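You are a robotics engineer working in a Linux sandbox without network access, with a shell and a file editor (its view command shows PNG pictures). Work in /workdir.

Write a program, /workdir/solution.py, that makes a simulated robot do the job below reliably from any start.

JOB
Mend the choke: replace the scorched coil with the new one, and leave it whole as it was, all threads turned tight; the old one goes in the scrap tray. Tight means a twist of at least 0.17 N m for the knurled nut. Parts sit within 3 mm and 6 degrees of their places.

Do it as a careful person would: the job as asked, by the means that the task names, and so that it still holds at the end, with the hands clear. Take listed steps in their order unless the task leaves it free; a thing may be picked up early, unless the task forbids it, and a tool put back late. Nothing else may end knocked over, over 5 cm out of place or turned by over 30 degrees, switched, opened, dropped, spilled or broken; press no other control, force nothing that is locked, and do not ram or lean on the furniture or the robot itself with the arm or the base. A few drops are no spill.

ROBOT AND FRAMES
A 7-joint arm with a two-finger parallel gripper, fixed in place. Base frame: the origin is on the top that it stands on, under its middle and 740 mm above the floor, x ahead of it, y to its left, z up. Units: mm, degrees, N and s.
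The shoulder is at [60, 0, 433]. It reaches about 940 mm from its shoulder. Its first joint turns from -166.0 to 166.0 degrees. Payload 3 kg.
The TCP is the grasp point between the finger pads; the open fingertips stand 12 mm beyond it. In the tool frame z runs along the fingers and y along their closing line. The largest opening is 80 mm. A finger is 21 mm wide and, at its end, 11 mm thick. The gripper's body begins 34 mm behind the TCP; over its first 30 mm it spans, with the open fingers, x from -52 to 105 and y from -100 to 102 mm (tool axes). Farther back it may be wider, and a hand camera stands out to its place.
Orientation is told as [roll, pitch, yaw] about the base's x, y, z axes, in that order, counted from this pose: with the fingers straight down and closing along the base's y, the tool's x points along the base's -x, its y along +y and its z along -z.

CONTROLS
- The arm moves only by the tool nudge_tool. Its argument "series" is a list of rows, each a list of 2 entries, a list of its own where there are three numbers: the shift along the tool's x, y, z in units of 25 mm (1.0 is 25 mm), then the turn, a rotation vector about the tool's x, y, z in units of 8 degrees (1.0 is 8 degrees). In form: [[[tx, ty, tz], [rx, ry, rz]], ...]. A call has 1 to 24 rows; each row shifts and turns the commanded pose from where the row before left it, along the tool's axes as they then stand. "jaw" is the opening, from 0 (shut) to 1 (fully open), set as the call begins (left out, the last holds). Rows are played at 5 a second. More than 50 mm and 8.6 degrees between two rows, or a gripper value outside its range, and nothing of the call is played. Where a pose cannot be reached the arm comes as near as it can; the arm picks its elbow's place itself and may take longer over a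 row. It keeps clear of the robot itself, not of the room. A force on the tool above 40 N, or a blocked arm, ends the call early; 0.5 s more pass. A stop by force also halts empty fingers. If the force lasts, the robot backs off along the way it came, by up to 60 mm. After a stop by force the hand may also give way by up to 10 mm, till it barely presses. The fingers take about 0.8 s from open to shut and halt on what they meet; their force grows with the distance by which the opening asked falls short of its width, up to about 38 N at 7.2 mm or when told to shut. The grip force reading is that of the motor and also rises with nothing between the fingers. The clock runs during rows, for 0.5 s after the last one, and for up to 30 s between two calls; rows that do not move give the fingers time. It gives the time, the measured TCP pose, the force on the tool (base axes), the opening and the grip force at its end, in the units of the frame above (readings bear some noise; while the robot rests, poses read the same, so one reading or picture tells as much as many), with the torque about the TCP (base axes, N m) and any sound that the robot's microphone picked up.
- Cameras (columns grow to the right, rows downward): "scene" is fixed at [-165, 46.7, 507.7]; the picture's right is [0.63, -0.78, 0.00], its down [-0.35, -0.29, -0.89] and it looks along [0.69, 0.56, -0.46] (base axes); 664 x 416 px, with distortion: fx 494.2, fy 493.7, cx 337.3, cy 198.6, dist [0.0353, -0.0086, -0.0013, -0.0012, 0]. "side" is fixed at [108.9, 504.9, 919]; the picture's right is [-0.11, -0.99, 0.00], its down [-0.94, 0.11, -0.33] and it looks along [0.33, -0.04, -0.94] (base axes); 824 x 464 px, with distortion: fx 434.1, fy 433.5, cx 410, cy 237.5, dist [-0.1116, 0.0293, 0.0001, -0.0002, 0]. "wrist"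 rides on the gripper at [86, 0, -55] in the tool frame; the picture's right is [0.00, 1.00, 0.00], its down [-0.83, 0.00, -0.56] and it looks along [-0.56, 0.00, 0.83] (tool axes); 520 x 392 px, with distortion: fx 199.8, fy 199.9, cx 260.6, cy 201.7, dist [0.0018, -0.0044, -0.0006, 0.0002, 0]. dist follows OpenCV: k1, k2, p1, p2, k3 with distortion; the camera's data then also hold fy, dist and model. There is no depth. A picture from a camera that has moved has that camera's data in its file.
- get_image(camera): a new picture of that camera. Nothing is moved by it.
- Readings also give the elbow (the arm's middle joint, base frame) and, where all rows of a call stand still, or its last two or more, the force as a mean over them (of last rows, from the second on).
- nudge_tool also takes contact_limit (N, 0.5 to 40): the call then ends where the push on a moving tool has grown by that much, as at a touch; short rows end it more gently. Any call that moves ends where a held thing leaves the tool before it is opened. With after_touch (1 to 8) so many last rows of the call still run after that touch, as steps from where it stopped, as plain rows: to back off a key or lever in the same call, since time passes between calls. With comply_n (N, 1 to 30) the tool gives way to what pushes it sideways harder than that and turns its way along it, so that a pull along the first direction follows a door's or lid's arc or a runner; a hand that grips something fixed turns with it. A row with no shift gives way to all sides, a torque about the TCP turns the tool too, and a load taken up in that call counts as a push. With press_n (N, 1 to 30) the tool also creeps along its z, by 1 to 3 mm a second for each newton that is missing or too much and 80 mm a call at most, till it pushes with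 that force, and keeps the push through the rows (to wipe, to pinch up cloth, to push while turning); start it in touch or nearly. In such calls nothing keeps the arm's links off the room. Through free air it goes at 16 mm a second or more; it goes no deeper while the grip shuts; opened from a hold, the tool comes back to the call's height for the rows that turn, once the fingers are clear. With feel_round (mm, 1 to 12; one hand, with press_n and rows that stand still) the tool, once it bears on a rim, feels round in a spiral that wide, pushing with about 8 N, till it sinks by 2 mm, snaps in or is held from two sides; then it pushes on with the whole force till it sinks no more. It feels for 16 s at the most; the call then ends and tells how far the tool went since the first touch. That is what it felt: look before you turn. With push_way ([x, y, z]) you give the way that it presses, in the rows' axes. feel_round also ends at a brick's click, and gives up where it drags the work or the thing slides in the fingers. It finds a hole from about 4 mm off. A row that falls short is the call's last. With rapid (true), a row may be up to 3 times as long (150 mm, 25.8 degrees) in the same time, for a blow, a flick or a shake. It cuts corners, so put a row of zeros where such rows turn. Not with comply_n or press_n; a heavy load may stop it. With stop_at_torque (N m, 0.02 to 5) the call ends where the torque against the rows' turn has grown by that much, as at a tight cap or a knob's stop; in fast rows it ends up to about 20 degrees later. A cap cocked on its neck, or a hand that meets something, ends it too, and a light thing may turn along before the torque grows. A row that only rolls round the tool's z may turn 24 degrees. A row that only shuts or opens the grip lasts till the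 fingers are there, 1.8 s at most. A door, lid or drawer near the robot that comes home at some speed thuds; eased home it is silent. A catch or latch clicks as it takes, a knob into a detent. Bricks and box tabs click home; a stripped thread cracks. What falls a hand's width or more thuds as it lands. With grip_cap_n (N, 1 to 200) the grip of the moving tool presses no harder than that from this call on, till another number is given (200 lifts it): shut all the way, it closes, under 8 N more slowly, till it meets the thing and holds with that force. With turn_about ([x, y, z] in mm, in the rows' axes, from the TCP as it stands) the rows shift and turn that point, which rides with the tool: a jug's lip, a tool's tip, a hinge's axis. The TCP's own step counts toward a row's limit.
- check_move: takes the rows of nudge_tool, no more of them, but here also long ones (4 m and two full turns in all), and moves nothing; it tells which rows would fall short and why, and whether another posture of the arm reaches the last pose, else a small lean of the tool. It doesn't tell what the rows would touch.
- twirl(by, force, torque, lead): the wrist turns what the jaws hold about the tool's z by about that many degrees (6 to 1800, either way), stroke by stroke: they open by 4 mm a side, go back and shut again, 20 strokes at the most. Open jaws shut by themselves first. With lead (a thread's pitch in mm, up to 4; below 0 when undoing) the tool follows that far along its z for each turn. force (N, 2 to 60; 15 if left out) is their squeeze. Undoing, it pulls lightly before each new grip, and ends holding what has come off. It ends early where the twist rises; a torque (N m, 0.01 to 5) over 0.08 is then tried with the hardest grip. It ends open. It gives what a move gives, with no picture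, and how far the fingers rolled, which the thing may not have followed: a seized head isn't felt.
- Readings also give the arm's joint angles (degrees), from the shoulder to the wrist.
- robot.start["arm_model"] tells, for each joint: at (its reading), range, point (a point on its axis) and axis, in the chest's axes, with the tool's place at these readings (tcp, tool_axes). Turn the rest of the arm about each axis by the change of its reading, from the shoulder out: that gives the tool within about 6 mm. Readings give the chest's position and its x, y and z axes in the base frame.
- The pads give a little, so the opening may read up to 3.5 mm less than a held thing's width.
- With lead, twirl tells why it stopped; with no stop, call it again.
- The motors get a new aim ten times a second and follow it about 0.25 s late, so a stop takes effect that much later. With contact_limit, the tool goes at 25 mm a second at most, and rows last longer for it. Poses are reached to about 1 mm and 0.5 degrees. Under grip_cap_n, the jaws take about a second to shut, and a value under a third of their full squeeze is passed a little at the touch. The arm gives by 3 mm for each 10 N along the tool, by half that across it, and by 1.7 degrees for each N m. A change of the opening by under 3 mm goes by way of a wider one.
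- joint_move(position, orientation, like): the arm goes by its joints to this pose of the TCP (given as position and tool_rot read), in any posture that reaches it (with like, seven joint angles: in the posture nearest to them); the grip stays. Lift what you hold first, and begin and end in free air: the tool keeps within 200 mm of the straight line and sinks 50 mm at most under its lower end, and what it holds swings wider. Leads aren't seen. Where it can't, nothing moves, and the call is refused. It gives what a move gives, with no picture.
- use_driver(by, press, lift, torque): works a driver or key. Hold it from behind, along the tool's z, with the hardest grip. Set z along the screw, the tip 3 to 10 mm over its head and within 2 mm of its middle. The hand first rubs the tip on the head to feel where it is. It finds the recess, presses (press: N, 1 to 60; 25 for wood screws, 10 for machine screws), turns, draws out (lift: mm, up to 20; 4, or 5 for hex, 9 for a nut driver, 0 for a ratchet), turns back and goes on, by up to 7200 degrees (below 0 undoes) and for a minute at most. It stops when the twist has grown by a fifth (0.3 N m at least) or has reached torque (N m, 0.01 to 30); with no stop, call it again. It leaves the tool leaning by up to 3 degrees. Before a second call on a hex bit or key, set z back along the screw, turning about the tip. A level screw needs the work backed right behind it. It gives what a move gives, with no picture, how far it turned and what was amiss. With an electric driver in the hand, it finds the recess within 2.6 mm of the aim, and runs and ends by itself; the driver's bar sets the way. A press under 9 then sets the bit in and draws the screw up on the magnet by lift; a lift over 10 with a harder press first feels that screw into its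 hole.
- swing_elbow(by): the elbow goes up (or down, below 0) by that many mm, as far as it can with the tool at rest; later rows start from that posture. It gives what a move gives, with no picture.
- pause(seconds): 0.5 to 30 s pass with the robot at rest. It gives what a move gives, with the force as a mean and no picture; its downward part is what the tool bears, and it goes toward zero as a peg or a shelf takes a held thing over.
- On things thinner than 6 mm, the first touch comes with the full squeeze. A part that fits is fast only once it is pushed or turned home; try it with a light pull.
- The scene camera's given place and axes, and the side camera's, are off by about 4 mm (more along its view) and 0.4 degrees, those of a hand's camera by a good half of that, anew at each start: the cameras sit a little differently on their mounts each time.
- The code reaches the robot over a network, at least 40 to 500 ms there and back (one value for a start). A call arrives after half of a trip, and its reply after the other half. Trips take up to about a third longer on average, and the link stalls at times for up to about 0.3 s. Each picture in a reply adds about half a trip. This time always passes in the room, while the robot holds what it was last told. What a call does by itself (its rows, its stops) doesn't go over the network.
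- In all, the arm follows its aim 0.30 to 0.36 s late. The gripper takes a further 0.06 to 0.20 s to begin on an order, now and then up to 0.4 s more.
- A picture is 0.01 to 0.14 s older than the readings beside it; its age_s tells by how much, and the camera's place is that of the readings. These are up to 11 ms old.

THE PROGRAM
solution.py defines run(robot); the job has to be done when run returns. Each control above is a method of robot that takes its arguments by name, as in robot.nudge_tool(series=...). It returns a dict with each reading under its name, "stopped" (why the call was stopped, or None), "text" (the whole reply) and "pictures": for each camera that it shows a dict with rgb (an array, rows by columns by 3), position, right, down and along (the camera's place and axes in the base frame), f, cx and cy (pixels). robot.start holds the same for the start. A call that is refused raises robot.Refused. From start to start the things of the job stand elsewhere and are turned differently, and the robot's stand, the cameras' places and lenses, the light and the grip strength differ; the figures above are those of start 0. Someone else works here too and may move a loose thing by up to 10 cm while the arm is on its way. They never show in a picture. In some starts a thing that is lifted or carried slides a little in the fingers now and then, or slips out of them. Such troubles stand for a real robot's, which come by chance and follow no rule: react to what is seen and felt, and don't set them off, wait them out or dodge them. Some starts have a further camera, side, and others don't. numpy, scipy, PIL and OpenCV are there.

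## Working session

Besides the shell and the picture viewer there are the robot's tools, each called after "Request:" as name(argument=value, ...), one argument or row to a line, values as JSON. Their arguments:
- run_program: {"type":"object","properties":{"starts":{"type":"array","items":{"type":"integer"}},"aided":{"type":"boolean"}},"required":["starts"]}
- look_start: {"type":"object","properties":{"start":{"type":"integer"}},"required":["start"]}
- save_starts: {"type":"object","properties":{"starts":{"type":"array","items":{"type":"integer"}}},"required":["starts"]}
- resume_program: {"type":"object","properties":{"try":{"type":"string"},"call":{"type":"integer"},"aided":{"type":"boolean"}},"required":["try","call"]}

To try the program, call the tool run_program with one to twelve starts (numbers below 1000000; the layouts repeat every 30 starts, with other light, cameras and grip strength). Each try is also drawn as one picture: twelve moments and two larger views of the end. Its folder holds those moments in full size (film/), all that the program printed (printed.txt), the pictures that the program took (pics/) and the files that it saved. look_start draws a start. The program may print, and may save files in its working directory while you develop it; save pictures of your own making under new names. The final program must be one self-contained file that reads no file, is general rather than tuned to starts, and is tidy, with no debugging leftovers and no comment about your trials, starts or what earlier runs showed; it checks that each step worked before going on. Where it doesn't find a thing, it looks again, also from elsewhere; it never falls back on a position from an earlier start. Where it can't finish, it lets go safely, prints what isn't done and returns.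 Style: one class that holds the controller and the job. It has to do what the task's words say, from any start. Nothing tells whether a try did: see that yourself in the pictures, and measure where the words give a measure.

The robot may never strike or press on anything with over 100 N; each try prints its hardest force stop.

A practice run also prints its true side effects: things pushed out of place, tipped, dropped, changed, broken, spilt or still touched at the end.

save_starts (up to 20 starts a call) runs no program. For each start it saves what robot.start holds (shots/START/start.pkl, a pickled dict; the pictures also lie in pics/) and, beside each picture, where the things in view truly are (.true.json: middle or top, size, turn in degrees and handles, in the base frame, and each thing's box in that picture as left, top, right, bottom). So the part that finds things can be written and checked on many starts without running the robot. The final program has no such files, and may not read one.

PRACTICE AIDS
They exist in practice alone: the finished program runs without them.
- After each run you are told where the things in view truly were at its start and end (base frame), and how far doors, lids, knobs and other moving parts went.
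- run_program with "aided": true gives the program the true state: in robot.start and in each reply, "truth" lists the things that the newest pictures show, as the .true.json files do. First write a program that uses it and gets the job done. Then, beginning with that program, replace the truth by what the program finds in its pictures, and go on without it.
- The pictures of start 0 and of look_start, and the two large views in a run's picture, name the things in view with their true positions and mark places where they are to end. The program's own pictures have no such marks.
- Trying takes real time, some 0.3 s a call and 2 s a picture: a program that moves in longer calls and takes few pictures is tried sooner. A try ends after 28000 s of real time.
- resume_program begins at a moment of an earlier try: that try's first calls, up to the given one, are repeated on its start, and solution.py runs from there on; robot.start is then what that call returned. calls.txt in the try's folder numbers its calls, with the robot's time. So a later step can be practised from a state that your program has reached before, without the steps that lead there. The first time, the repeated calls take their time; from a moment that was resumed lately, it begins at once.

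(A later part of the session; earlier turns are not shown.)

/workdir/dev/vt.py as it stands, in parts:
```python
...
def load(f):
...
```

Request:
run_program(
  starts=[70,71,72,73,74,75,76,77,78,79],
  aided=false,
)

```text
start 70: the program ran to its end; ended at 868 s after 405 calls; force stops 0; side effects: none; picture: runs/040_start70/film.png
truly, at the start (base frame, mm): choke core middle [662.0, 504.0, 57.0], turned -84.0 degrees; red choke coil middle [655.0, 564.0, 39.0], turned -84.0 degrees; spacer ring middle [655.0, 564.0, 62.0], turned -84.0 degrees; new coil middle [369.0, 449.0, 17.0], turned 88.0 degrees; spacer ring middle [662.0, 504.0, 62.0], turned -84.0 degrees; blue choke coil middle [668.0, 445.0, 39.0], turned -84.0 degrees; spacer ring middle [668.0, 445.0, 62.0], turned -84.0 degrees; iron yoke middle [662.0, 504.0, 74.0], turned -84.0 degrees; insulating bar middle [662.0, 504.0, 86.0], turned -84.0 degrees; clamp bar middle [662.0, 504.0, 96.0], turned -84.0 degrees; knurled nut middle [650.0, 606.0, 111.0], turned -84.0 degrees; knurled nut middle [673.0, 403.0, 111.0], turned -84.0 degrees; scorched coil middle [662.0, 504.0, 39.0], turned -84.0 degrees; scrap tray top [472.0, 301.0, 4.0], turned -39.0 degrees; scrap tray middle [472.0, 301.0, 15.0], turned -39.0 degrees; leaflet middle [755.0, 189.0, 133.0], turned -142.0 degrees
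truly, at the end (base frame, mm): choke core middle [659.0, 500.0, 57.0], turned -85.0 degrees; red choke coil middle [653.0, 560.0, 39.0], turned -85.0 degrees; spacer ring middle [653.0, 560.0, 62.0], turned -85.0 degrees; new coil middle [659.0, 501.0, 39.0], turned 37.0 degrees; spacer ring middle [659.0, 501.0, 62.0], turned -85.0 degrees; blue choke coil middle [664.0, 440.0, 39.0], turned -85.0 degrees; spacer ring middle [664.0, 440.0, 62.0], turned -85.0 degrees; iron yoke middle [659.0, 500.0, 74.0], turned -85.0 degrees; insulating bar middle [659.0, 500.0, 86.0], turned -85.0 degrees; clamp bar middle [659.0, 500.0, 96.0], turned -85.0 degrees; knurled nut middle [649.0, 602.0, 111.0], turned 112.0 degrees; knurled nut middle [668.0, 399.0, 111.0], turned 123.0 degrees; scorched coil middle [474.0, 300.0, 21.0], turned -101.0 degrees; scrap tray top [472.0, 301.0, 4.0], turned -39.0 degrees; leaflet middle [755.0, 189.0, 133.0], turned -142.0 degrees; scrap tray middle [472.0, 301.0, 15.0], turned -39.0 degrees
The choke is mended and the scorched coil is in the tray.

start 71: the program ran to its end; ended at 6756 s after 3466 calls; force stops 0; side effects: ch nut2 on the floor; picture: runs/040_start71/film.png
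truly, at the start (base frame, mm): choke core middle [597.0, 405.0, 57.0], turned -169.0 degrees; red choke coil middle [656.0, 417.0, 39.0], turned -169.0 degrees; spacer ring middle [656.0, 417.0, 62.0], turned -169.0 degrees; new coil middle [373.0, 417.0, 17.0], turned -22.0 degrees; spacer ring middle [597.0, 405.0, 62.0], turned -169.0 degrees; blue choke coil middle [538.0, 393.0, 39.0], turned -169.0 degrees; spacer ring middle [538.0, 393.0, 62.0], turned -169.0 degrees; iron yoke middle [597.0, 405.0, 74.0], turned -169.0 degrees; insulating bar middle [597.0, 405.0, 86.0], turned -169.0 degrees; clamp bar middle [597.0, 405.0, 96.0], turned -169.0 degrees; knurled nut middle [697.0, 425.0, 111.0], turned -169.0 degrees; knurled nut middle [497.0, 385.0, 111.0], turned -169.0 degrees; scorched coil middle [597.0, 405.0, 39.0], turned -169.0 degrees; scrap tray top [424.0, 197.0, 4.0], turned -158.0 degrees
truly, at the end (base frame, mm): choke core middle [597.0, 405.0, 57.0], turned -169.0 degrees; red choke coil middle [656.0, 417.0, 39.0], turned -169.0 degrees; spacer ring middle [656.0, 417.0, 62.0], turned -169.0 degrees; new coil middle [373.0, 417.0, 17.0], turned -22.0 degrees; spacer ring middle [597.0, 405.0, 62.0], turned -169.0 degrees; blue choke coil middle [538.0, 393.0, 39.0], turned -169.0 degrees; spacer ring middle [538.0, 393.0, 62.0], turned -169.0 degrees; iron yoke middle [597.0, 405.0, 74.0], turned -169.0 degrees; insulating bar middle [597.0, 405.0, 86.0], turned -169.0 degrees; clamp bar middle [597.0, 405.0, 96.0], turned -169.0 degrees; knurled nut middle [697.0, 426.0, 111.0], turned -169.0 degrees; knurled nut middle [-182.0, 850.0, -727.0], turned -11.0 degrees; scorched coil middle [597.0, 405.0, 39.0], turned -169.0 degrees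; scrap tray top [424.0, 197.0, 4.0], turned -158.0 degrees; scrap tray middle [424.0, 197.0, 15.0], turned -158.0 degrees
Not done: taking off the knurled nut, and all that follows it: the fingers cannot get round the knurled nut.

start 72: the program ran to its end; ended at 1047 s after 493 calls; force stops 0; side effects: none; picture: runs/040_start72/film.png
truly, at the start (base frame, mm): choke core middle [52.0, 729.0, 57.0], turned -118.0 degrees; red choke coil middle [80.0, 782.0, 39.0], turned -118.0 degrees; spacer ring middle [80.0, 782.0, 62.0], turned -118.0 degrees; new coil middle [13.0, 549.0, 17.0], turned -30.0 degrees; spacer ring middle [52.0, 729.0, 62.0], turned -118.0 degrees; blue choke coil middle [24.0, 676.0, 39.0], turned -118.0 degrees; spacer ring middle [24.0, 676.0, 62.0], turned -118.0 degrees; iron yoke middle [52.0, 729.0, 74.0], turned -118.0 degrees; insulating bar middle [52.0, 729.0, 86.0], turned -118.0 degrees; clamp bar middle [52.0, 729.0, 96.0], turned -118.0 degrees; knurled nut middle [100.0, 819.0, 111.0], turned -118.0 degrees; knurled nut middle [4.0, 639.0, 111.0], turned -118.0 degrees; scorched coil middle [52.0, 729.0, 39.0], turned -118.0 degrees; scrap tray top [91.0, 421.0, 4.0], turned -94.0 degrees; scrap tray middle [91.0, 421.0, 15.0], turned -94.0 degrees
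truly, at the end (base frame, mm): choke core middle [50.0, 728.0, 57.0], turned -117.0 degrees; red choke coil middle [77.0, 781.0, 39.0], turned -117.0 degrees; spacer ring middle [77.0, 781.0, 62.0], turned -117.0 degrees; new coil middle [49.0, 727.0, 39.0], turned 23.0 degrees; spacer ring middle [50.0, 728.0, 62.0], turned -118.0 degrees; blue choke coil middle [23.0, 675.0, 39.0], turned -118.0 degrees; spacer ring middle [23.0, 675.0, 62.0], turned -118.0 degrees; iron yoke middle [50.0, 728.0, 74.0], turned -117.0 degrees; insulating bar middle [50.0, 728.0, 86.0], turned -117.0 degrees; clamp bar middle [49.0, 728.0, 96.0], turned -117.0 degrees; knurled nut middle [96.0, 818.0, 111.0], turned 75.0 degrees; knurled nut middle [4.0, 637.0, 111.0], turned 99.0 degrees; scorched coil middle [93.0, 420.0, 21.0], turned -153.0 degrees; scrap tray top [91.0, 421.0, 4.0], turned -94.0 degrees; leaflet middle [357.0, 800.0, 133.0], turned -74.0 degrees; scrap tray middle [91.0, 421.0, 15.0], turned -94.0 degrees
The choke is mended and the scorched coil is in the tray.

start 73: the program ran to its end; ended at 782 s after 365 calls; force stops 0; side effects: none; picture: runs/040_start73/film.png
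truly, at the start (base frame, mm): choke core middle [565.0, 424.0, 57.0], turned -82.0 degrees; red choke coil middle [557.0, 484.0, 39.0], turned -82.0 degrees; spacer ring middle [557.0, 484.0, 62.0], turned -82.0 degrees; new coil middle [346.0, 407.0, 17.0], turned 94.0 degrees; spacer ring middle [565.0, 424.0, 62.0], turned -82.0 degrees; blue choke coil middle [574.0, 365.0, 39.0], turned -82.0 degrees; spacer ring middle [574.0, 365.0, 62.0], turned -82.0 degrees; iron yoke middle [565.0, 424.0, 74.0], turned -82.0 degrees; insulating bar middle [565.0, 424.0, 86.0], turned -82.0 degrees; clamp bar middle [565.0, 424.0, 96.0], turned -82.0 degrees; knurled nut middle [551.0, 525.0, 111.0], turned -82.0 degrees; knurled nut middle [580.0, 323.0, 111.0], turned -82.0 degrees; scorched coil middle [565.0, 424.0, 39.0], turned -82.0 degrees; scrap tray top [411.0, 243.0, 4.0], turned -114.0 degrees; scrap tray middle [411.0, 243.0, 15.0], turned -114.0 degrees
truly, at the end (base frame, mm): choke core middle [565.0, 424.0, 57.0], turned -82.0 degrees; red choke coil middle [557.0, 484.0, 39.0], turned -82.0 degrees; spacer ring middle [557.0, 484.0, 62.0], turned -82.0 degrees; new coil middle [566.0, 424.0, 39.0], turned 29.0 degrees; spacer ring middle [565.0, 424.0, 62.0], turned -82.0 degrees; blue choke coil middle [574.0, 365.0, 39.0], turned -82.0 degrees; spacer ring middle [574.0, 365.0, 62.0], turned -82.0 degrees; iron yoke middle [565.0, 424.0, 74.0], turned -82.0 degrees; insulating bar middle [565.0, 424.0, 86.0], turned -82.0 degrees; clamp bar middle [566.0, 425.0, 96.0], turned -82.0 degrees; knurled nut middle [551.0, 525.0, 111.0], turned 113.0 degrees; knurled nut middle [579.0, 323.0, 111.0], turned 123.0 degrees; scorched coil middle [411.0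, 244.0, 21.0], turned -82.0 degrees; scrap tray top [411.0, 243.0, 4.0], turned -114.0 degrees; leaflet middle [816.0, 218.0, 133.0], turned -138.0 degrees; scrap tray middle [411.0, 243.0, 15.0], turned -114.0 degrees
The choke is mended and the scorched coil is in the tray.

start 74: the program ran to its end; ended at 1055 s after 473 calls; force stops 0; side effects: none; picture: runs/040_start74/film.png
truly, at the start (base frame, mm): choke core middle [555.0, 515.0, 57.0], turned -139.0 degrees; red choke coil middle [601.0, 554.0, 39.0], turned -139.0 degrees; spacer ring middle [601.0, 554.0, 62.0], turned -139.0 degrees; new coil middle [392.0, 404.0, 17.0], turned -103.0 degrees; spacer ring middle [555.0, 515.0, 62.0], turned -139.0 degrees; blue choke coil middle [510.0, 476.0, 39.0], turned -139.0 degrees; spacer ring middle [510.0, 476.0, 62.0], turned -139.0 degrees; iron yoke middle [555.0, 515.0, 74.0], turned -139.0 degrees; insulating bar middle [555.0, 515.0, 86.0], turned -139.0 degrees; clamp bar middle [555.0, 515.0, 96.0], turned -139.0 degrees; knurled nut middle [633.0, 581.0, 111.0], turned -139.0 degrees; knurled nut middle [478.0, 448.0, 111.0], turned -139.0 degrees; scorched coil middle [555.0, 515.0, 39.0], turned -139.0 degrees; scrap tray top [340.0, 289.0, 4.0], turned -131.0 degrees
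truly, at the end (base frame, mm): choke core middle [556.0, 510.0, 57.0], turned -139.0 degrees; red choke coil middle [601.0, 549.0, 39.0], turned -139.0 degrees; spacer ring middle [601.0, 549.0, 62.0], turned -139.0 degrees; new coil middle [556.0, 509.0, 39.0], turned -127.0 degrees; spacer ring middle [556.0, 510.0, 62.0], turned -138.0 degrees; blue choke coil middle [511.0, 470.0, 39.0], turned -139.0 degrees; spacer ring middle [511.0, 470.0, 62.0], turned -139.0 degrees; iron yoke middle [557.0, 510.0, 74.0], turned -139.0 degrees; insulating bar middle [556.0, 510.0, 86.0], turned -139.0 degrees; clamp bar middle [556.0, 510.0, 96.0], turned -139.0 degrees; knurled nut middle [633.0, 577.0, 111.0], turned 72.0 degrees; knurled nut middle [479.0, 443.0, 111.0], turned 73.0 degrees; scorched coil middle [341.0, 288.0, 21.0], turned -139.0 degrees; scrap tray top [340.0, 289.0, 4.0], turned -131.0 degrees; leaflet middle [763.0, 372.0, 133.0], turned -130.0 degrees; scrap tray middle [340.0, 289.0, 15.0], turned -131.0 degrees
The choke is mended and the scorched coil is in the tray.

start 75: the program ran to its end; ended at 906 s after 425 calls; force stops 0; side effects: none; picture: runs/040_start75/film.png
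truly, at the start (base frame, mm): choke core middle [619.0, 470.0, 57.0], turned -136.0 degrees; red choke coil middle [662.0, 512.0, 39.0], turned -136.0 degrees; spacer ring middle [662.0, 512.0, 62.0], turned -136.0 degrees; new coil middle [407.0, 403.0, 17.0], turned 70.0 degrees; spacer ring middle [619.0, 470.0, 62.0], turned -136.0 degrees; blue choke coil middle [576.0, 429.0, 39.0], turned -136.0 degrees; spacer ring middle [576.0, 429.0, 62.0], turned -136.0 degrees; iron yoke middle [619.0, 470.0, 74.0], turned -136.0 degrees; insulating bar middle [619.0, 470.0, 86.0], turned -136.0 degrees; clamp bar middle [619.0, 470.0, 96.0], turned -136.0 degrees; knurled nut middle [692.0, 541.0, 111.0], turned -136.0 degrees; knurled nut middle [546.0, 399.0, 111.0], turned -136.0 degrees; scorched coil middle [619.0, 470.0, 39.0], turned -136.0 degrees; scrap tray top [460.0, 247.0, 4.0], turned -133.0 degrees
truly, at the end (base frame, mm): choke core middle [617.0, 468.0, 57.0], turned -136.0 degrees; red choke coil middle [660.0, 510.0, 39.0], turned -136.0 degrees; spacer ring middle [660.0, 510.0, 62.0], turned -136.0 degrees; new coil middle [618.0, 469.0, 39.0], turned 63.0 degrees; spacer ring middle [617.0, 468.0, 62.0], turned -121.0 degrees; blue choke coil middle [574.0, 426.0, 39.0], turned -136.0 degrees; spacer ring middle [574.0, 426.0, 62.0], turned -136.0 degrees; iron yoke middle [617.0, 468.0, 74.0], turned -136.0 degrees; insulating bar middle [617.0, 468.0, 86.0], turned -136.0 degrees; clamp bar middle [617.0, 468.0, 96.0], turned -136.0 degrees; knurled nut middle [691.0, 539.0, 111.0], turned 62.0 degrees; knurled nut middle [544.0, 397.0, 111.0], turned 70.0 degrees; scorched coil middle [461.0, 248.0, 21.0], turned -120.0 degrees; scrap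 tray top [460.0, 247.0, 4.0], turned -133.0 degrees; leaflet middle [791.0, 211.0, 133.0], turned -146.0 degrees; scrap tray middle [460.0, 247.0, 15.0], turned -133.0 degrees
The choke is mended and the scorched coil is in the tray.

start 76: the program ran to its end; ended at 939 s after 485 calls; force stops 0; side effects: none; picture: runs/040_start76/film.png
truly, at the start (base frame, mm): choke core middle [644.0, 508.0, 57.0], turned -124.0 degrees; red choke coil middle [678.0, 558.0, 39.0], turned -124.0 degrees; spacer ring middle [678.0, 558.0, 62.0], turned -124.0 degrees; new coil middle [431.0, 401.0, 17.0], turned 175.0 degrees; spacer ring middle [644.0, 508.0, 62.0], turned -124.0 degrees; blue choke coil middle [610.0, 458.0, 39.0], turned -124.0 degrees; spacer ring middle [610.0, 458.0, 62.0], turned -124.0 degrees; iron yoke middle [644.0, 508.0, 74.0], turned -124.0 degrees; insulating bar middle [644.0, 508.0, 86.0], turned -124.0 degrees; clamp bar middle [644.0, 508.0, 96.0], turned -124.0 degrees; knurled nut middle [702.0, 592.0, 111.0], turned -124.0 degrees; knurled nut middle [587.0, 424.0, 111.0], turned -124.0 degrees; scorched coil middle [644.0, 508.0, 39.0], turned -124.0 degrees; scrap tray top [375.0, 219.0, 4.0], turned -163.0 degrees; scrap tray middle [375.0, 219.0, 15.0], turned -163.0 degrees
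truly, at the end (base frame, mm): choke core middle [643.0, 504.0, 57.0], turned -125.0 degrees; red choke coil middle [676.0, 553.0, 39.0], turned -125.0 degrees; spacer ring middle [676.0, 553.0, 62.0], turned -125.0 degrees; new coil middle [643.0, 504.0, 39.0], turned -176.0 degrees; spacer ring middle [643.0, 504.0, 62.0], turned -125.0 degrees; blue choke coil middle [609.0, 454.0, 39.0], turned -124.0 degrees; spacer ring middle [609.0, 454.0, 62.0], turned -124.0 degrees; iron yoke middle [642.0, 504.0, 74.0], turned -125.0 degrees; insulating bar middle [643.0, 504.0, 86.0], turned -125.0 degrees; clamp bar middle [643.0, 505.0, 96.0], turned -124.0 degrees; knurled nut middle [701.0, 588.0, 111.0], turned 66.0 degrees; knurled nut middle [585.0, 420.0, 111.0], turned 84.0 degrees; scorched coil middle [373.0, 218.0, 21.0], turned -124.0 degrees; scrap tray top [375.0, 219.0, 4.0], turned -163.0 degrees; leaflet middle [821.0, 294.0, 133.0], turned -115.0 degrees
The choke is mended and the scorched coil is in the tray.

start 77: the program ran to its end; ended at 968 s after 425 calls; force stops 0; side effects: none; picture: runs/040_start77/film.png
truly, at the start (base frame, mm): choke core middle [590.0, 374.0, 57.0], turned -116.0 degrees; red choke coil middle [617.0, 428.0, 39.0], turned -116.0 degrees; spacer ring middle [617.0, 428.0, 62.0], turned -116.0 degrees; new coil middle [351.0, 460.0, 17.0], turned -96.0 degrees; spacer ring middle [590.0, 374.0, 62.0], turned -116.0 degrees; blue choke coil middle [564.0, 320.0, 39.0], turned -116.0 degrees; spacer ring middle [564.0, 320.0, 62.0], turned -116.0 degrees; iron yoke middle [590.0, 374.0, 74.0], turned -116.0 degrees; insulating bar middle [590.0, 374.0, 86.0], turned -116.0 degrees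; clamp bar middle [590.0, 374.0, 96.0], turned -116.0 degrees; knurled nut middle [635.0, 466.0, 111.0], turned -116.0 degrees; knurled nut middle [545.0, 283.0, 111.0], turned -116.0 degrees; scorched coil middle [590.0, 374.0, 39.0], turned -116.0 degrees; scrap tray top [346.0, 246.0, 4.0], turned -151.0 degrees; scrap tray middle [346.0, 246.0, 15.0], turned -151.0 degrees; leaflet middle [813.0, 220.0, 133.0], turned -138.0 degrees
truly, at the end (base frame, mm): choke core middle [590.0, 374.0, 57.0], turned -116.0 degrees; red choke coil middle [616.0, 428.0, 39.0], turned -116.0 degrees; spacer ring middle [616.0, 428.0, 62.0], turned -116.0 degrees; new coil middle [590.0, 375.0, 39.0], turned -147.0 degrees; spacer ring middle [590.0, 375.0, 62.0], turned -116.0 degrees; blue choke coil middle [564.0, 320.0, 39.0], turned -116.0 degrees; spacer ring middle [564.0, 320.0, 62.0], turned -116.0 degrees; iron yoke middle [589.0, 374.0, 74.0], turned -116.0 degrees; insulating bar middle [590.0, 375.0, 86.0], turned -116.0 degrees; clamp bar middle [590.0, 375.0, 96.0], turned -116.0 degrees; knurled nut middle [635.0, 466.0, 111.0], turned 85.0 degrees; knurled nut middle [545.0, 283.0, 111.0], turned 91.0 degrees; scorched coil middle [344.0, 246.0, 21.0], turned -111.0 degrees; scrap tray top [346.0, 246.0, 4.0], turned -151.0 degrees; leaflet middle [813.0, 220.0, 133.0], turned -138.0 degrees; scrap tray middle [346.0, 246.0, 15.0], turned -151.0 degrees
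The choke is mended and the scorched coil is in the tray.

start 78: the program ran to its end; ended at 738 s after 365 calls; force stops 0; side effects: none; picture: runs/040_start78/film.png
truly, at the start (base frame, mm): choke core middle [589.0, 429.0, 57.0], turned -100.0 degrees; red choke coil middle [599.0, 488.0, 39.0], turned -100.0 degrees; spacer ring middle [599.0, 488.0, 62.0], turned -100.0 degrees; new coil middle [293.0, 370.0, 17.0], turned 114.0 degrees; spacer ring middle [589.0, 429.0, 62.0], turned -100.0 degrees; blue choke coil middle [578.0, 370.0, 39.0], turned -100.0 degrees; spacer ring middle [578.0, 370.0, 62.0], turned -100.0 degrees; iron yoke middle [589.0, 429.0, 74.0], turned -100.0 degrees; insulating bar middle [589.0, 429.0, 86.0], turned -100.0 degrees; clamp bar middle [589.0, 429.0, 96.0], turned -100.0 degrees; knurled nut middle [606.0, 529.0, 111.0], turned -100.0 degrees; knurled nut middle [571.0, 328.0, 111.0], turned -100.0 degrees; scorched coil middle [589.0, 429.0, 39.0], turned -100.0 degrees; scrap tray top [407.0, 282.0, 4.0], turned -124.0 degrees; scrap tray middle [407.0, 282.0, 15.0], turned -124.0 degrees
truly, at the end (base frame, mm): choke core middle [588.0, 429.0, 57.0], turned -99.0 degrees; red choke coil middle [598.0, 488.0, 39.0], turned -99.0 degrees; spacer ring middle [598.0, 488.0, 62.0], turned -99.0 degrees; new coil middle [588.0, 430.0, 39.0], turned 65.0 degrees; spacer ring middle [589.0, 429.0, 62.0], turned -99.0 degrees; blue choke coil middle [578.0, 370.0, 39.0], turned -99.0 degrees; spacer ring middle [578.0, 370.0, 62.0], turned -99.0 degrees; iron yoke middle [588.0, 429.0, 74.0], turned -99.0 degrees; insulating bar middle [589.0, 429.0, 86.0], turned -99.0 degrees;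 clamp bar middle [589.0, 429.0, 96.0], turned -99.0 degrees; knurled nut middle [604.0, 530.0, 111.0], turned 99.0 degrees; knurled nut middle [571.0, 328.0, 111.0], turned 101.0 degrees; scorched coil middle [408.0, 281.0, 21.0], turned -100.0 degrees; scrap tray top [407.0, 282.0, 4.0], turned -124.0 degrees; leaflet middle [799.0, 251.0, 133.0], turned -146.0 degrees; scrap tray middle [407.0, 282.0, 15.0], turned -124.0 degrees
The choke is mended and the scorched coil is in the tray.

start 79: the program ran to its end; ended at 824 s after 417 calls; force stops 0; side effects: none; picture: runs/040_start79/film.png
truly, at the start (base frame, mm): choke core middle [241.0, 380.0, 57.0], turned 69.0 degrees; red choke coil middle [220.0, 324.0, 39.0], turned 69.0 degrees; spacer ring middle [220.0, 324.0, 62.0], turned 69.0 degrees; new coil middle [555.0, 489.0, 17.0], turned -54.0 degrees; spacer ring middle [241.0, 380.0, 62.0], turned 69.0 degrees; blue choke coil middle [263.0, 436.0, 39.0], turned 69.0 degrees; spacer ring middle [263.0, 436.0, 62.0], turned 69.0 degrees; iron yoke middle [241.0, 380.0, 74.0], turned 69.0 degrees; insulating bar middle [241.0, 380.0, 86.0], turned 69.0 degrees; clamp bar middle [241.0, 380.0, 96.0], turned 69.0 degrees; knurled nut middle [205.0, 285.0, 111.0], turned 69.0 degrees; knurled nut middle [278.0, 475.0, 111.0], turned 69.0 degrees; scorched coil middle [241.0, 380.0, 39.0], turned 69.0 degrees; scrap tray top [430.0, 524.0, 4.0], turned 121.0 degrees; scrap tray middle [430.0, 524.0, 15.0], turned 121.0 degrees
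truly, at the end (base frame, mm): choke core middle [241.0, 380.0, 57.0], turned 69.0 degrees; red choke coil middle [220.0, 324.0, 39.0], turned 69.0 degrees; spacer ring middle [220.0, 324.0, 62.0], turned 69.0 degrees; new coil middle [240.0, 380.0, 39.0], turned -50.0 degrees; spacer ring middle [241.0, 380.0, 62.0], turned 69.0 degrees; blue choke coil middle [262.0, 436.0, 39.0], turned 69.0 degrees; spacer ring middle [262.0, 436.0, 62.0], turned 69.0 degrees; iron yoke middle [242.0, 380.0, 74.0], turned 69.0 degrees; insulating bar middle [241.0, 380.0, 86.0], turned 69.0 degrees; clamp bar middle [241.0, 379.0, 96.0], turned 70.0 degrees; knurled nut middle [205.0, 284.0, 111.0], turned -86.0 degrees; knurled nut middle [277.0, 475.0, 111.0], turned -114.0 degrees; scorched coil middle [429.0, 527.0, 21.0], turned 69.0 degrees; scrap tray top [430.0, 524.0, 4.0], turned 121.0 degrees; leaflet middle [63.0, 530.0, 133.0], turned 41.0 degrees; scrap tray middle [430.0, 524.0, 15.0], turned 121.0 degrees
The choke is mended and the scorched coil is in the tray.
```

View /workdir/runs/040_start71/film.png

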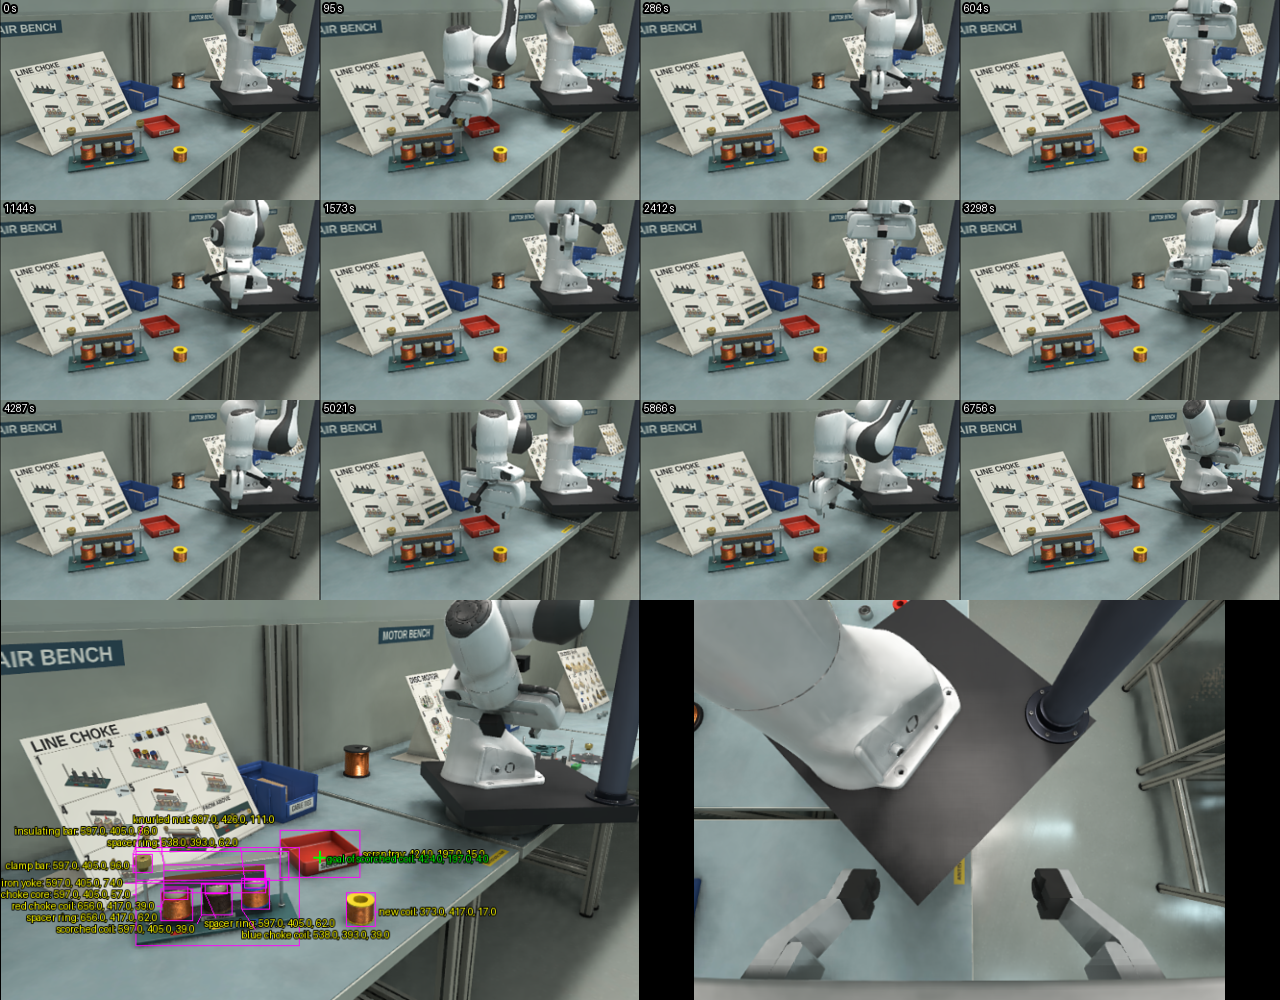

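```bash
cd /workdir; cp solution.py dev/final_040.py; ls runs/040_start71; ls runs/040_start71/pics | wc -l; sed -n 1,110p runs/040_start71/calls.txt | cut -c1-200
```

```text
calls.txt
film
film.png
pics
printed.txt
solution.py
2320
1 2.4 s joint_move
2 3.4 s nudge_tool
3 3.5 s get_image
4 5.2 s nudge_tool
5 6.2 s nudge_tool
6 6.4 s get_image
7 8.1 s nudge_tool
8 9.1 s nudge_tool
9 9.2 s get_image
10 10.9 s nudge_tool
11 11.9 s nudge_tool
12 12.1 s get_image
13 27.7 s nudge_tool
14 27.8 s get_image
15 30.6 s nudge_tool
16 30.7 s get_image
17 32.4 s nudge_tool
18 33.4 s nudge_tool
19 33.6 s get_image
20 35.3 s nudge_tool
21 36.3 s nudge_tool
22 36.4 s get_image
23 43.8 s nudge_tool
24 45.2 s nudge_tool
25 45.3 s get_image
26 49.4 s nudge_tool
27 51.0 s nudge_tool
28 54.9 s nudge_tool
29 58.7 s nudge_tool
30 62.7 s nudge_tool
31 66.5 s nudge_tool
32 70.5 s nudge_tool
33 74.3 s nudge_tool
34 78.6 s nudge_tool
35 82.4 s nudge_tool
36 86.6 s nudge_tool
37 90.4 s nudge_tool
38 94.6 s nudge_tool
39 98.5 s nudge_tool
40 102.7 s nudge_tool
41 106.5 s nudge_tool
42 110.7 s nudge_tool
43 111.9 s nudge_tool
44 113.4 s nudge_tool
45 115.0 s nudge_tool
46 117.3 s nudge_tool
47 118.9 s nudge_tool
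48 120.4 s nudge_tool
49 121.6 s nudge_tool
50 121.8 s get_image
51 123.4 s nudge_tool
52 124.5 s nudge_tool
53 124.6 s get_image
54 126.3 s nudge_tool
55 127.3 s nudge_tool
56 127.5 s get_image
57 129.2 s nudge_tool
58 130.2 s nudge_tool
59 130.3 s get_image
60 143.0 s nudge_tool
61 143.2 s get_image
62 144.8 s nudge_tool
63 145.8 s nudge_tool
64 146.0 s get_image
65 147.7 s nudge_tool
66 148.7 s nudge_tool
67 148.9 s get_image
68 150.0 s nudge_tool
69 154.4 s joint_move
70 157.6 s nudge_tool
71 158.8 s nudge_tool
72 159.0 s get_image
73 172.2 s nudge_tool
74 172.4 s get_image
75 174.1 s nudge_tool
76 175.0 s nudge_tool
77 175.2 s get_image
78 176.9 s nudge_tool
79 177.9 s nudge_tool
80 178.1 s get_image
81 180.0 s nudge_tool
82 181.0 s nudge_tool
83 181.2 s get_image
84 190.9 s nudge_tool
85 191.1 s get_image
86 193.0 s nudge_tool
87 194.0 s nudge_tool
88 194.2 s get_image
89 195.9 s nudge_tool
90 196.9 s nudge_tool
91 197.0 s get_image
92 198.7 s nudge_tool
93 199.7 s nudge_tool
94 199.9 s get_image
95 214.2 s nudge_tool
96 216.0 s nudge_tool
97 216.1 s get_image
98 218.0 s nudge_tool
99 219.0 s nudge_tool
100 219.2 s get_image
101 220.9 s nudge_tool
102 222.1 s nudge_tool
103 222.2 s get_image
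104 223.9 s nudge_tool
105 224.9 s nudge_tool
106 225.0 s get_image
107 245.9 s nudge_tool
108 246.1 s get_image
109 247.8 s nudge_tool
110 248.9 s nudge_tool
```

```bash
cd /workdir && ls runs/040_start71/pics | head -60 | tr '\n' ' '; ls runs/040_start71/film; cat > /tmp/m71.py <<'E'
import glob,json,numpy as np,cv2,sys
F=sorted(glob.glob('/workdir/runs/040_start71/pics/*_wrist.png'))
print(len(F))
idx=[int(a) for a in sys.argv[1:]]
ims=[]
for i in idx:
    im=cv2.imread(F[i]); j=json.load(open(F[i][:-3]+'json'))
    cv2.putText(im,f"{i} {np.round(j['position']).tolist()}",(5,20),0,0.55,(0,0,255),2); ims.append(im)
while len(ims)%3: ims.append(ims[0]*0)
cv2.imwrite('/tmp/m71.png',np.vstack([np.hstack(ims[k:k+3]) for k in range(0,len(ims),3)]))
E
python3 /tmp/m71.py 9 10 11 12 13 14 15 16 17
```

```text
000_scene.json 000_scene.png 000_side.json 000_side.png 000_wrist.json 000_wrist.png 003_wrist.json 003_wrist.png 007_wrist.json 007_wrist.png 010_wrist.json 010_wrist.png 014_wrist.json 014_wrist.png 017_wrist.json 017_wrist.png 019_wrist.json 019_wrist.png 023_wrist.json 023_wrist.png 026_wrist.json 026_wrist.png 030_wrist.json 030_wrist.png 065_wrist.json 065_wrist.png 069_wrist.json 069_wrist.png 072_wrist.json 072_wrist.png 075_wrist.json 075_wrist.png 078_wrist.json 078_wrist.png 081_wrist.json 081_wrist.png 084_wrist.json 084_wrist.png 090_wrist.json 090_wrist.png 093_wrist.json 093_wrist.png 096_wrist.json 096_wrist.png 099_wrist.json 099_wrist.png 1001_wrist.json 1001_wrist.png 1004_wrist.json 1004_wrist.png 1007_wrist.json 1007_wrist.png 1010_wrist.json 1010_wrist.png 1013_wrist.json 1013_wrist.png 1016_wrist.json 1016_wrist.png 1018_wrist.json 1018_wrist.png 00_0s.png
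01_95s.png
02_286s.png
03_604s.png
04_1144s.png
05_1573s.png
06_2412s.png
07_3298s.png
08_4287s.png
09_5021s.png
10_5866s.png
11_6756s.png
1158
```

View /tmp/m71.png

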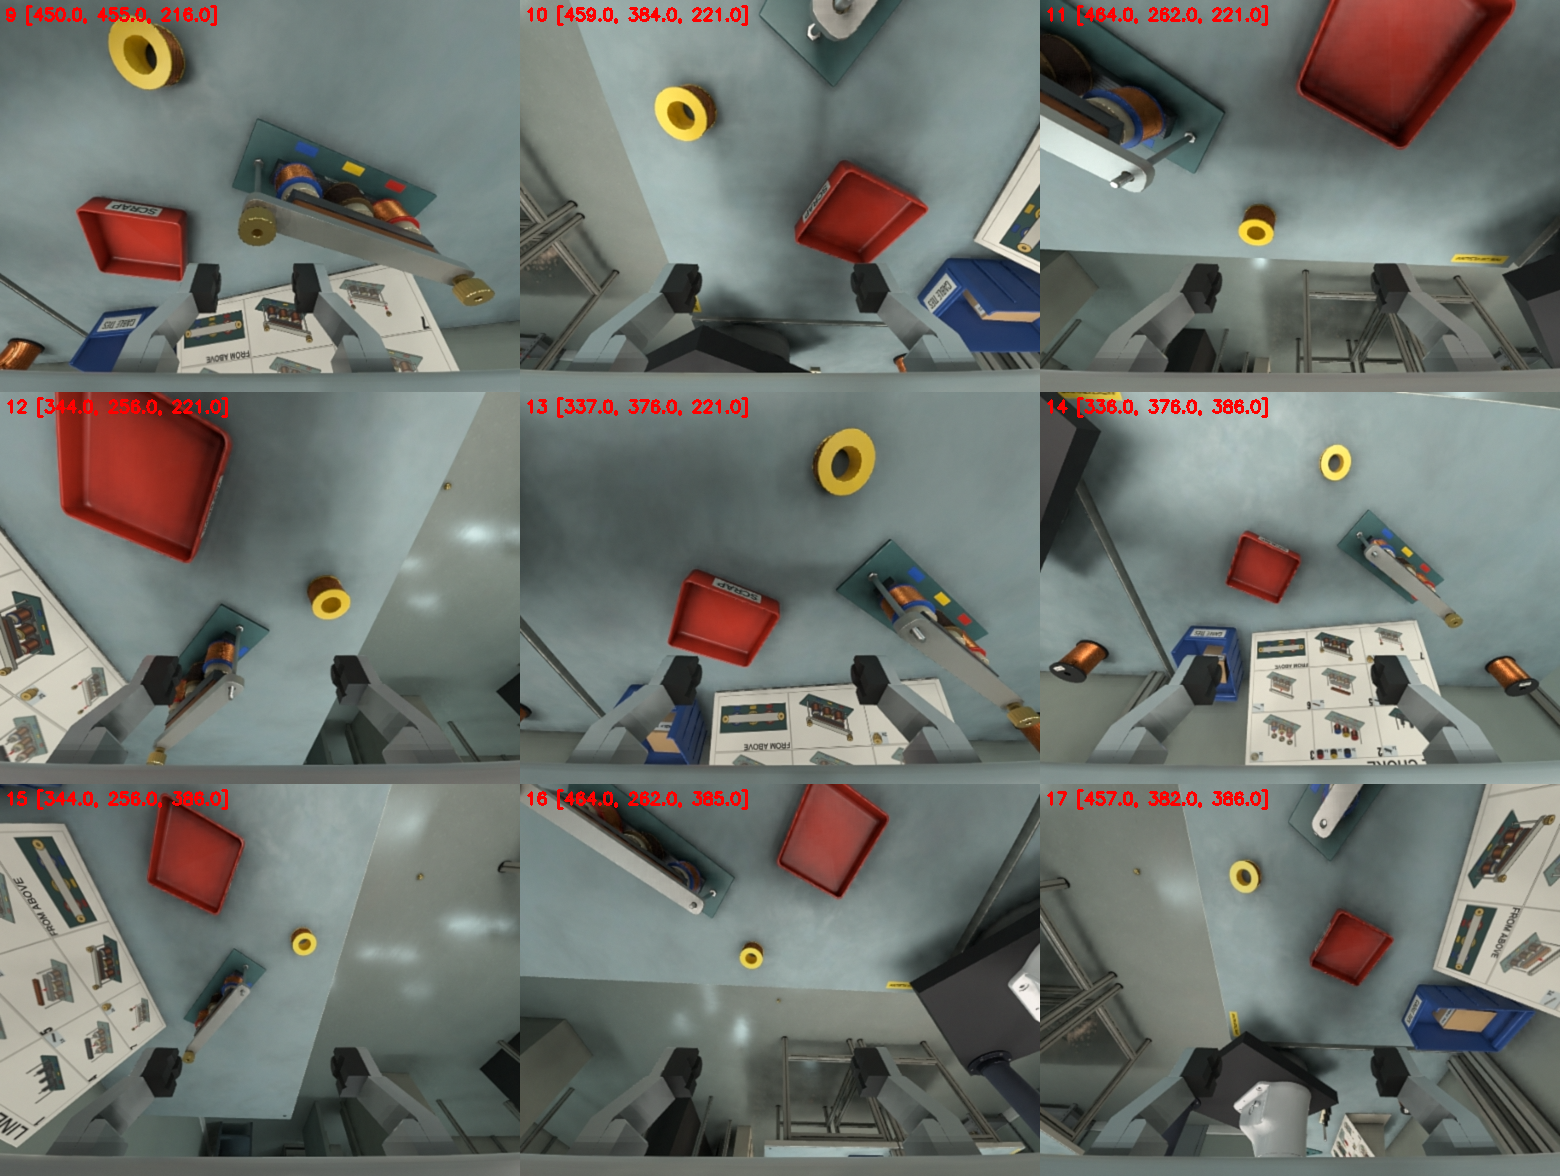

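```bash
cd /workdir && cat > /tmp/l71.py <<'E'
import glob,json,numpy as np
F=sorted(glob.glob('/workdir/runs/040_start71/pics/*_wrist.json'),key=lambda p:int(p.split('/')[-1].split('_')[0]))
last=None
for i,f in enumerate(F[:200]):
    j=json.load(open(f)); R=np.array([j['right'],j['down'],j['along']]).T
    # tool axes
    ty=R[:,0]; tz=-0.56*R[:,1]+0.83*R[:,2]; tx=np.cross(ty,tz)
    p=np.array(j['position'])-86*tx+55*tz
    if last is None or np.linalg.norm(p-last)>8: print(i,f.split('/')[-1][:4],p.round(), end=' | ')
    last=p
E
python3 /tmp/l71.py; echo; cat dev/mock.py; cat dev/loc.py | head -60; cat dev/p3_map.py
```

```text
0 000_ [214. 470. 396.] | 1 003_ [427. 184. 391.] | 5 017_ [596. 405. 330.] | 6 019_ [596. 404. 176.] | 9 030_ [498. 383. 161.] | 10 065_ [401. 319. 166.] | 14 078_ [401. 319. 331.] | 18 093_ [187. 328. 165.] | 26 118_ [400. 320. 201.] | 30 130_ [391. 404. 167.] | 34 143_ [440. 354. 331.] | 38 155_ [185. 329. 165.] | 42 168_ [236. 399. 331.] | 46 180_ [355. 409. 166.] | 50 194_ [184. 329. 166.] | 54 208_ [536.  49. 332.] | 58 227_ [187. 329. 166.] | 62 240_ [160. 315. 331.] | 66 252_ [350. 404. 166.] | 70 267_ [185. 329. 200.] | 74 278_ [186. 330. 166.] | 82 303_ [241. 405. 330.] | 86 314_ [356. 404. 166.] | 90 326_ [186. 328. 166.] | 94 339_ [185. 349. 331.] | 98 350_ [186. 329. 166.] | 102 364_ [360. 400. 166.] | 106 376_ [186. 329. 165.] | 110 388_ [445. 343. 331.] | 114 400_ [186. 329. 165.] | 122 431_ [161. 314. 332.] | 126 443_ [185. 329. 165.] | 130 454_ [356. 398. 167.] | 134 469_ [185. 329. 201.] | 138 481_ [186. 329. 166.] | 146 504_ [241. 404. 331.] | 150 516_ [356. 408. 166.] | 154 528_ [185. 328. 165.] | 162 551_ [185. 349. 332.] | 166 563_ [186. 331. 164.] | 170 577_ [444. 349. 331.] | 174 589_ [186. 329. 165.] | 182 618_ [160.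 315. 331.] | 186 629_ [185. 329. 166.] | 190 641_ [352. 403. 166.] | 194 653_ [185. 328. 202.] | 198 664_ [186. 329. 165.] | 
# offline planning tests with a kinematic fake robot
import pickle,time,glob,sys,numpy as np
exec(open('/workdir/dev/p1_geom.py').read()+open('/workdir/dev/p2_parts.py').read()+open('/workdir/dev/p3_map.py').read()+open('/workdir/dev/p4_job.py').read())
np.set_printoptions(suppress=True,precision=1,linewidth=200)
class Fake:
    Refused=ValueError
    def __init__(s,start): s.start=start; s.rows=0; s.path=[]
    def nudge_tool(s,series,**k):
        for t,r in series:
            assert np.linalg.norm(t)<=2 and np.linalg.norm(r)<=3
            s.T=nudged(s.T,np.r_[np.array(t)*25,np.array(r)*8]); s.rows+=1; s.path.append(spot(s.T))
        return dict(position=spot(s.T),tool_rot=Rotation.from_matrix(s.T[:3,:3]@FINGERS_DOWN).as_euler('xyz',degrees=True),text='',stopped=None,opening=80)|{'joint angles':[0]*7}
def setup(run):
    n=int(run.split('start')[1]); st=pickle.load(open(f'/workdir/shots/{n%30}/start.pkl','rb'))
    j=ChokeRepair(Fake(st)); j.robot.T=j.tool(); m=np.load(f'/workdir/runs/{run}/map.npz'); j.bench,j.free=m['bench'],m['free']
    L=pickle.load(open(f'/workdir/runs/{run}/log.pkl','rb')); e=[e for e in L if e['choke'] is not None and e['parts'][-1][2] is not None and e['parts'][-2][2] is not None][2]
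    j.choke=e['choke']; j.new_coil.pose,j.tray.pose=e['parts'][-2][2],e['parts'][-1][2]; j.new_coil.place=j.tray.place='bench'
    return j
def picture(j,extra=()):
    im=np.zeros(j.bench.shape+(3,),np.uint8); im[j.free]=(70,70,70); im[j.bench]+=np.uint8([0,70,0])
    im[relief_of(j.scene())>0]=(0,0,255)
    for p in j.parts:
        if p.park is not None: im[relief_of(placed(p.solids,p.park))>0]=(0,255,255); im[stamp(apply(p.park,[[-x,0,0] for x in range(60,100,3)]))]=(255,120,0)
    for pts in extra: im[stamp(pts)]=(255,255,255)
    cv2.circle(im,(212,200),156,(255,255,0),1); c=cells(spot(j.choke)*.8)
    return cv2.resize(cv2.copyMakeBorder(im,80,80,80,80,0)[c[1]:c[1]+160,c[0]:c[0]+160][::-1],None,fx=2,fy=2,interpolation=0)
# offline test of locate on the drop runs
exec(open('/workdir/dev/mock.py').read())
import json,os
from PIL import Image
sys.path.insert(0,'/workdir/dev'); from mont import mont,lab
_src=open('/workdir/dev/vt.py').read(); exec(_src[_src.index('DOWN=np'):_src.index("exec(open('/workdir/dev/p2")])
_src=open('/workdir/dev/rl.py').read(); exec(_src[_src.index('def rload'):])
def state(run,e):
    j=setup(run); j.choke=e['choke']; j.mount=e['mount']
    for p,(n,pl,po,off) in zip(j.parts,e['parts']): p.name,p.place,p.pose,p.off=n,pl,po,off
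    return j
def cases(run):
    V=rload(run,lambda e:'lost' in e); out={}
    for v in V.values(): out.setdefault(v.e['lost'],[]).append(v)
    for i,vs in out.items():
        j=state(run,vs[0].e); yield j,j.parts[i],vs
def judge(part,pose,vs):
    names=[part.name] if 'coil' not in part.name else ['new coil','scorched coil']
    T=[t for v in vs for t in v.T if t['name'] in names]
    if not T: return 'unseen',False
    c=apply(pose,[0,0,part.height/2]); t=min(T,key=lambda t:np.linalg.norm(c-t['centre']))
    tl=t['tilt'] if part.threaded else min(t['tilt'],180-t['tilt']); my=tilt(pose) if part.threaded else min(tilt(pose),180-tilt(pose))
    ok=np.linalg.norm(c-t['centre'])<3.5 and abs(tl-my)<12
    return f"err {c-t['centre']} tilt {my:.0f}/{tl} z {t['centre'][2]:.0f}",ok


# ----------------------------------------------------------------------------------- bench map

CELL = 5.0
GRID = plan_grid((0, 0), 1000, CELL)


def cells(points):
    """Column and row in GRID of each point."""
    index = ((np.asarray(points)[..., :2] - GRID[0, 0, :2]) / CELL).round().astype(np.int32)
    return index.clip(0, len(GRID) - 1)


def look_up(plan, points):
    index = cells(points)
    return plan[index[..., 1], index[..., 0]]


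def patch(pose, length, width, ahead=0.0):
    """Points that fill a rectangle in a pose's frame, its middle that far along x."""
    x, y = np.meshgrid(np.linspace(-length / 2, length / 2, int(length / 3) + 2) + ahead,
                       np.linspace(-width / 2, width / 2, int(width / 3) + 2))
    return apply(pose, np.c_[x.ravel(), y.ravel(), np.zeros(x.size)])


def stamp(points):
    plan = np.zeros(GRID.shape[:2], bool)
    index = cells(points)
    plan[index[:, 1], index[:, 0]] = True
    return plan


def room(blocked):
    """How far each cell is from the nearest blocked one."""
    return cv2.distanceTransform((~blocked).astype(np.uint8), cv2.DIST_L2, 5) * CELL


def closed(plan, gap):
    return room(room(plan) > gap) > gap


def relief_of(body):
    """How high a body stands on each cell."""
    relief = np.zeros(GRID.shape[:2], np.float32)
    for pose, solid in body:
        points = apply(pose, solid.edges[:, :3])
        index = cells(points)
        top = float(points[:, 2].max() - solid.hollow)
        relief = np.maximum(relief, cv2.fillConvexPoly(0 * relief, cv2.convexHull(index), top))
        np.maximum.at(relief, (index[:, 1], index[:, 0]), points[:, 2])
    return relief


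def spread(relief, by):
    size = 2 * round(by / CELL) + 1
    return cv2.dilate(relief, cv2.getStructuringElement(cv2.MORPH_ELLIPSE, (size, size)))


def overlap(relief, points):
    """How far a set of points has to rise to be clear of the relief."""
    return (look_up(relief, points) - points[..., 2]).max(-1)


def ground_in(view, seeds, body):
    """Three masks of a picture: bare bench or floor (wide smooth areas of about the seed points'
    colour), what the known body covers, and sharp edges."""
    covered = np.zeros_like(view.clear)
    for pose, solid in body:
        where = project(view, apply(pose, solid.edges[:, :3]))
        where = where[(where != -99).all(1)]
        if len(where):
            cv2.fillConvexPoly(covered, cv2.convexHull(where.round().astype(np.int32)), 1)
    covered = cv2.dilate(covered, np.ones((9, 9), np.uint8))
    tone = np.log(view.image + 20)
    fine = cv2.GaussianBlur(tone, (0, 0), 0.7) - cv2.GaussianBlur(tone, (0, 0), 4)
    slope = sum(cv2.Sobel(fine, cv2.CV_32F, *order, scale=1 / 8) ** 2 for order in ((1, 0), (0, 1)))
    slope = np.sqrt(slope.mean(2))
    smooth = cv2.erode(((slope < 0.016) & (view.clear > covered)).astype(np.uint8), np.ones((3, 3)))
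    _, labels, stats, _ = cv2.connectedComponentsWithStats(smooth, connectivity=4)
    where = project(view, seeds)
    tones = sample(tone, where)[sample(smooth, where, cv2.INTER_NEAREST, cv2.BORDER_CONSTANT) > 0]
    if len(tones) < 20:
        return None
    bare, off = np.zeros_like(covered), tone - np.median(tones, axis=0)
    for label in 1 + np.flatnonzero(stats[1:, cv2.CC_STAT_AREA] > 800):
        typical = np.median(off[labels == label], axis=0)
        if np.ptp(typical) < 0.16 and -0.4 < typical.mean() < 0.32 - 2 * np.ptp(typical):
            bare[labels == label] = 1
    bare[off.mean(2) < -0.55] = 0
    return cv2.dilate(bare, np.ones((5, 5))), covered, (slope > 0.011).astype(np.uint8)


def inside_rim(rim, inside):
    """The cells on the same side as a point of each long straight line in the rim."""
    result = None
    for _ in range(3):
        lines = cv2.HoughLines(rim.astype(np.uint8), 1, np.pi / 720, 45)
        if lines is None:
            break
        reach, angle = lines[0, 0]
        side = (GRID - GRID[0, 0]) @ ray(np.degrees(angle)) - reach * CELL
        side *= np.sign(look_up(side, inside))
        rim = rim & (np.abs(side) > 4 * CELL)
        result = side > 0 if result is None else result & (side > 0)
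    return result


def map_bench(views, body, inside):
    """Where the bench can take a part, and where nothing but the known body stands up from it.
    A place in the air is free if a picture shows bare ground, or that body, behind it.  A plain
    wall looks the same, so both are trusted only near the body."""
    distance = room(relief_of(body) > 0)
    seeds = GRID[(distance > 10) & (distance < 30)]
    counts = np.zeros(GRID.shape[:2] + (3,))
    through = {40: np.zeros(GRID.shape[:2], bool), 85: np.zeros(GRID.shape[:2], bool)}
    for view in views:
        masks = ground_in(view, seeds, body)
        if masks is None:
            continue
        bare, covered, sharp = masks
        open_to_view = view.clear > covered
        shown = np.dstack([bare, sharp & open_to_view, open_to_view])
        eye = spot(view.camera)
        steep = np.linalg.norm(GRID - at_height(eye, 0), axis=2, keepdims=True) < 1.5 * eye[2]
        counts += steep * sample(shown, project(view, GRID), cv2.INTER_NEAREST, cv2.BORDER_CONSTANT)
        for height, free in through.items():
            where = project(view, GRID + UP * height)
            free |= sample(bare | covered, where, cv2.INTER_NEAREST, cv2.BORDER_CONSTANT) > 0
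    bare, sharp = (counts[..., i] / np.maximum(counts[..., 2], 1) for i in (0, 1))
    bench = closed((bare > 0.45) | (distance < 18), 10)
    within = inside_rim((sharp > 0.55) & (cv2.blur(sharp, (13, 13)) < 0.42) & bench, inside)
    bench &= distance < 70 if within is None else within & (distance < 220)
    labels = cv2.connectedComponents(bench.astype(np.uint8), connectivity=4)[1]
    free = closed(through[40] & through[85], 10) & (distance < 320)
    return labels == look_up(labels, inside), free
```

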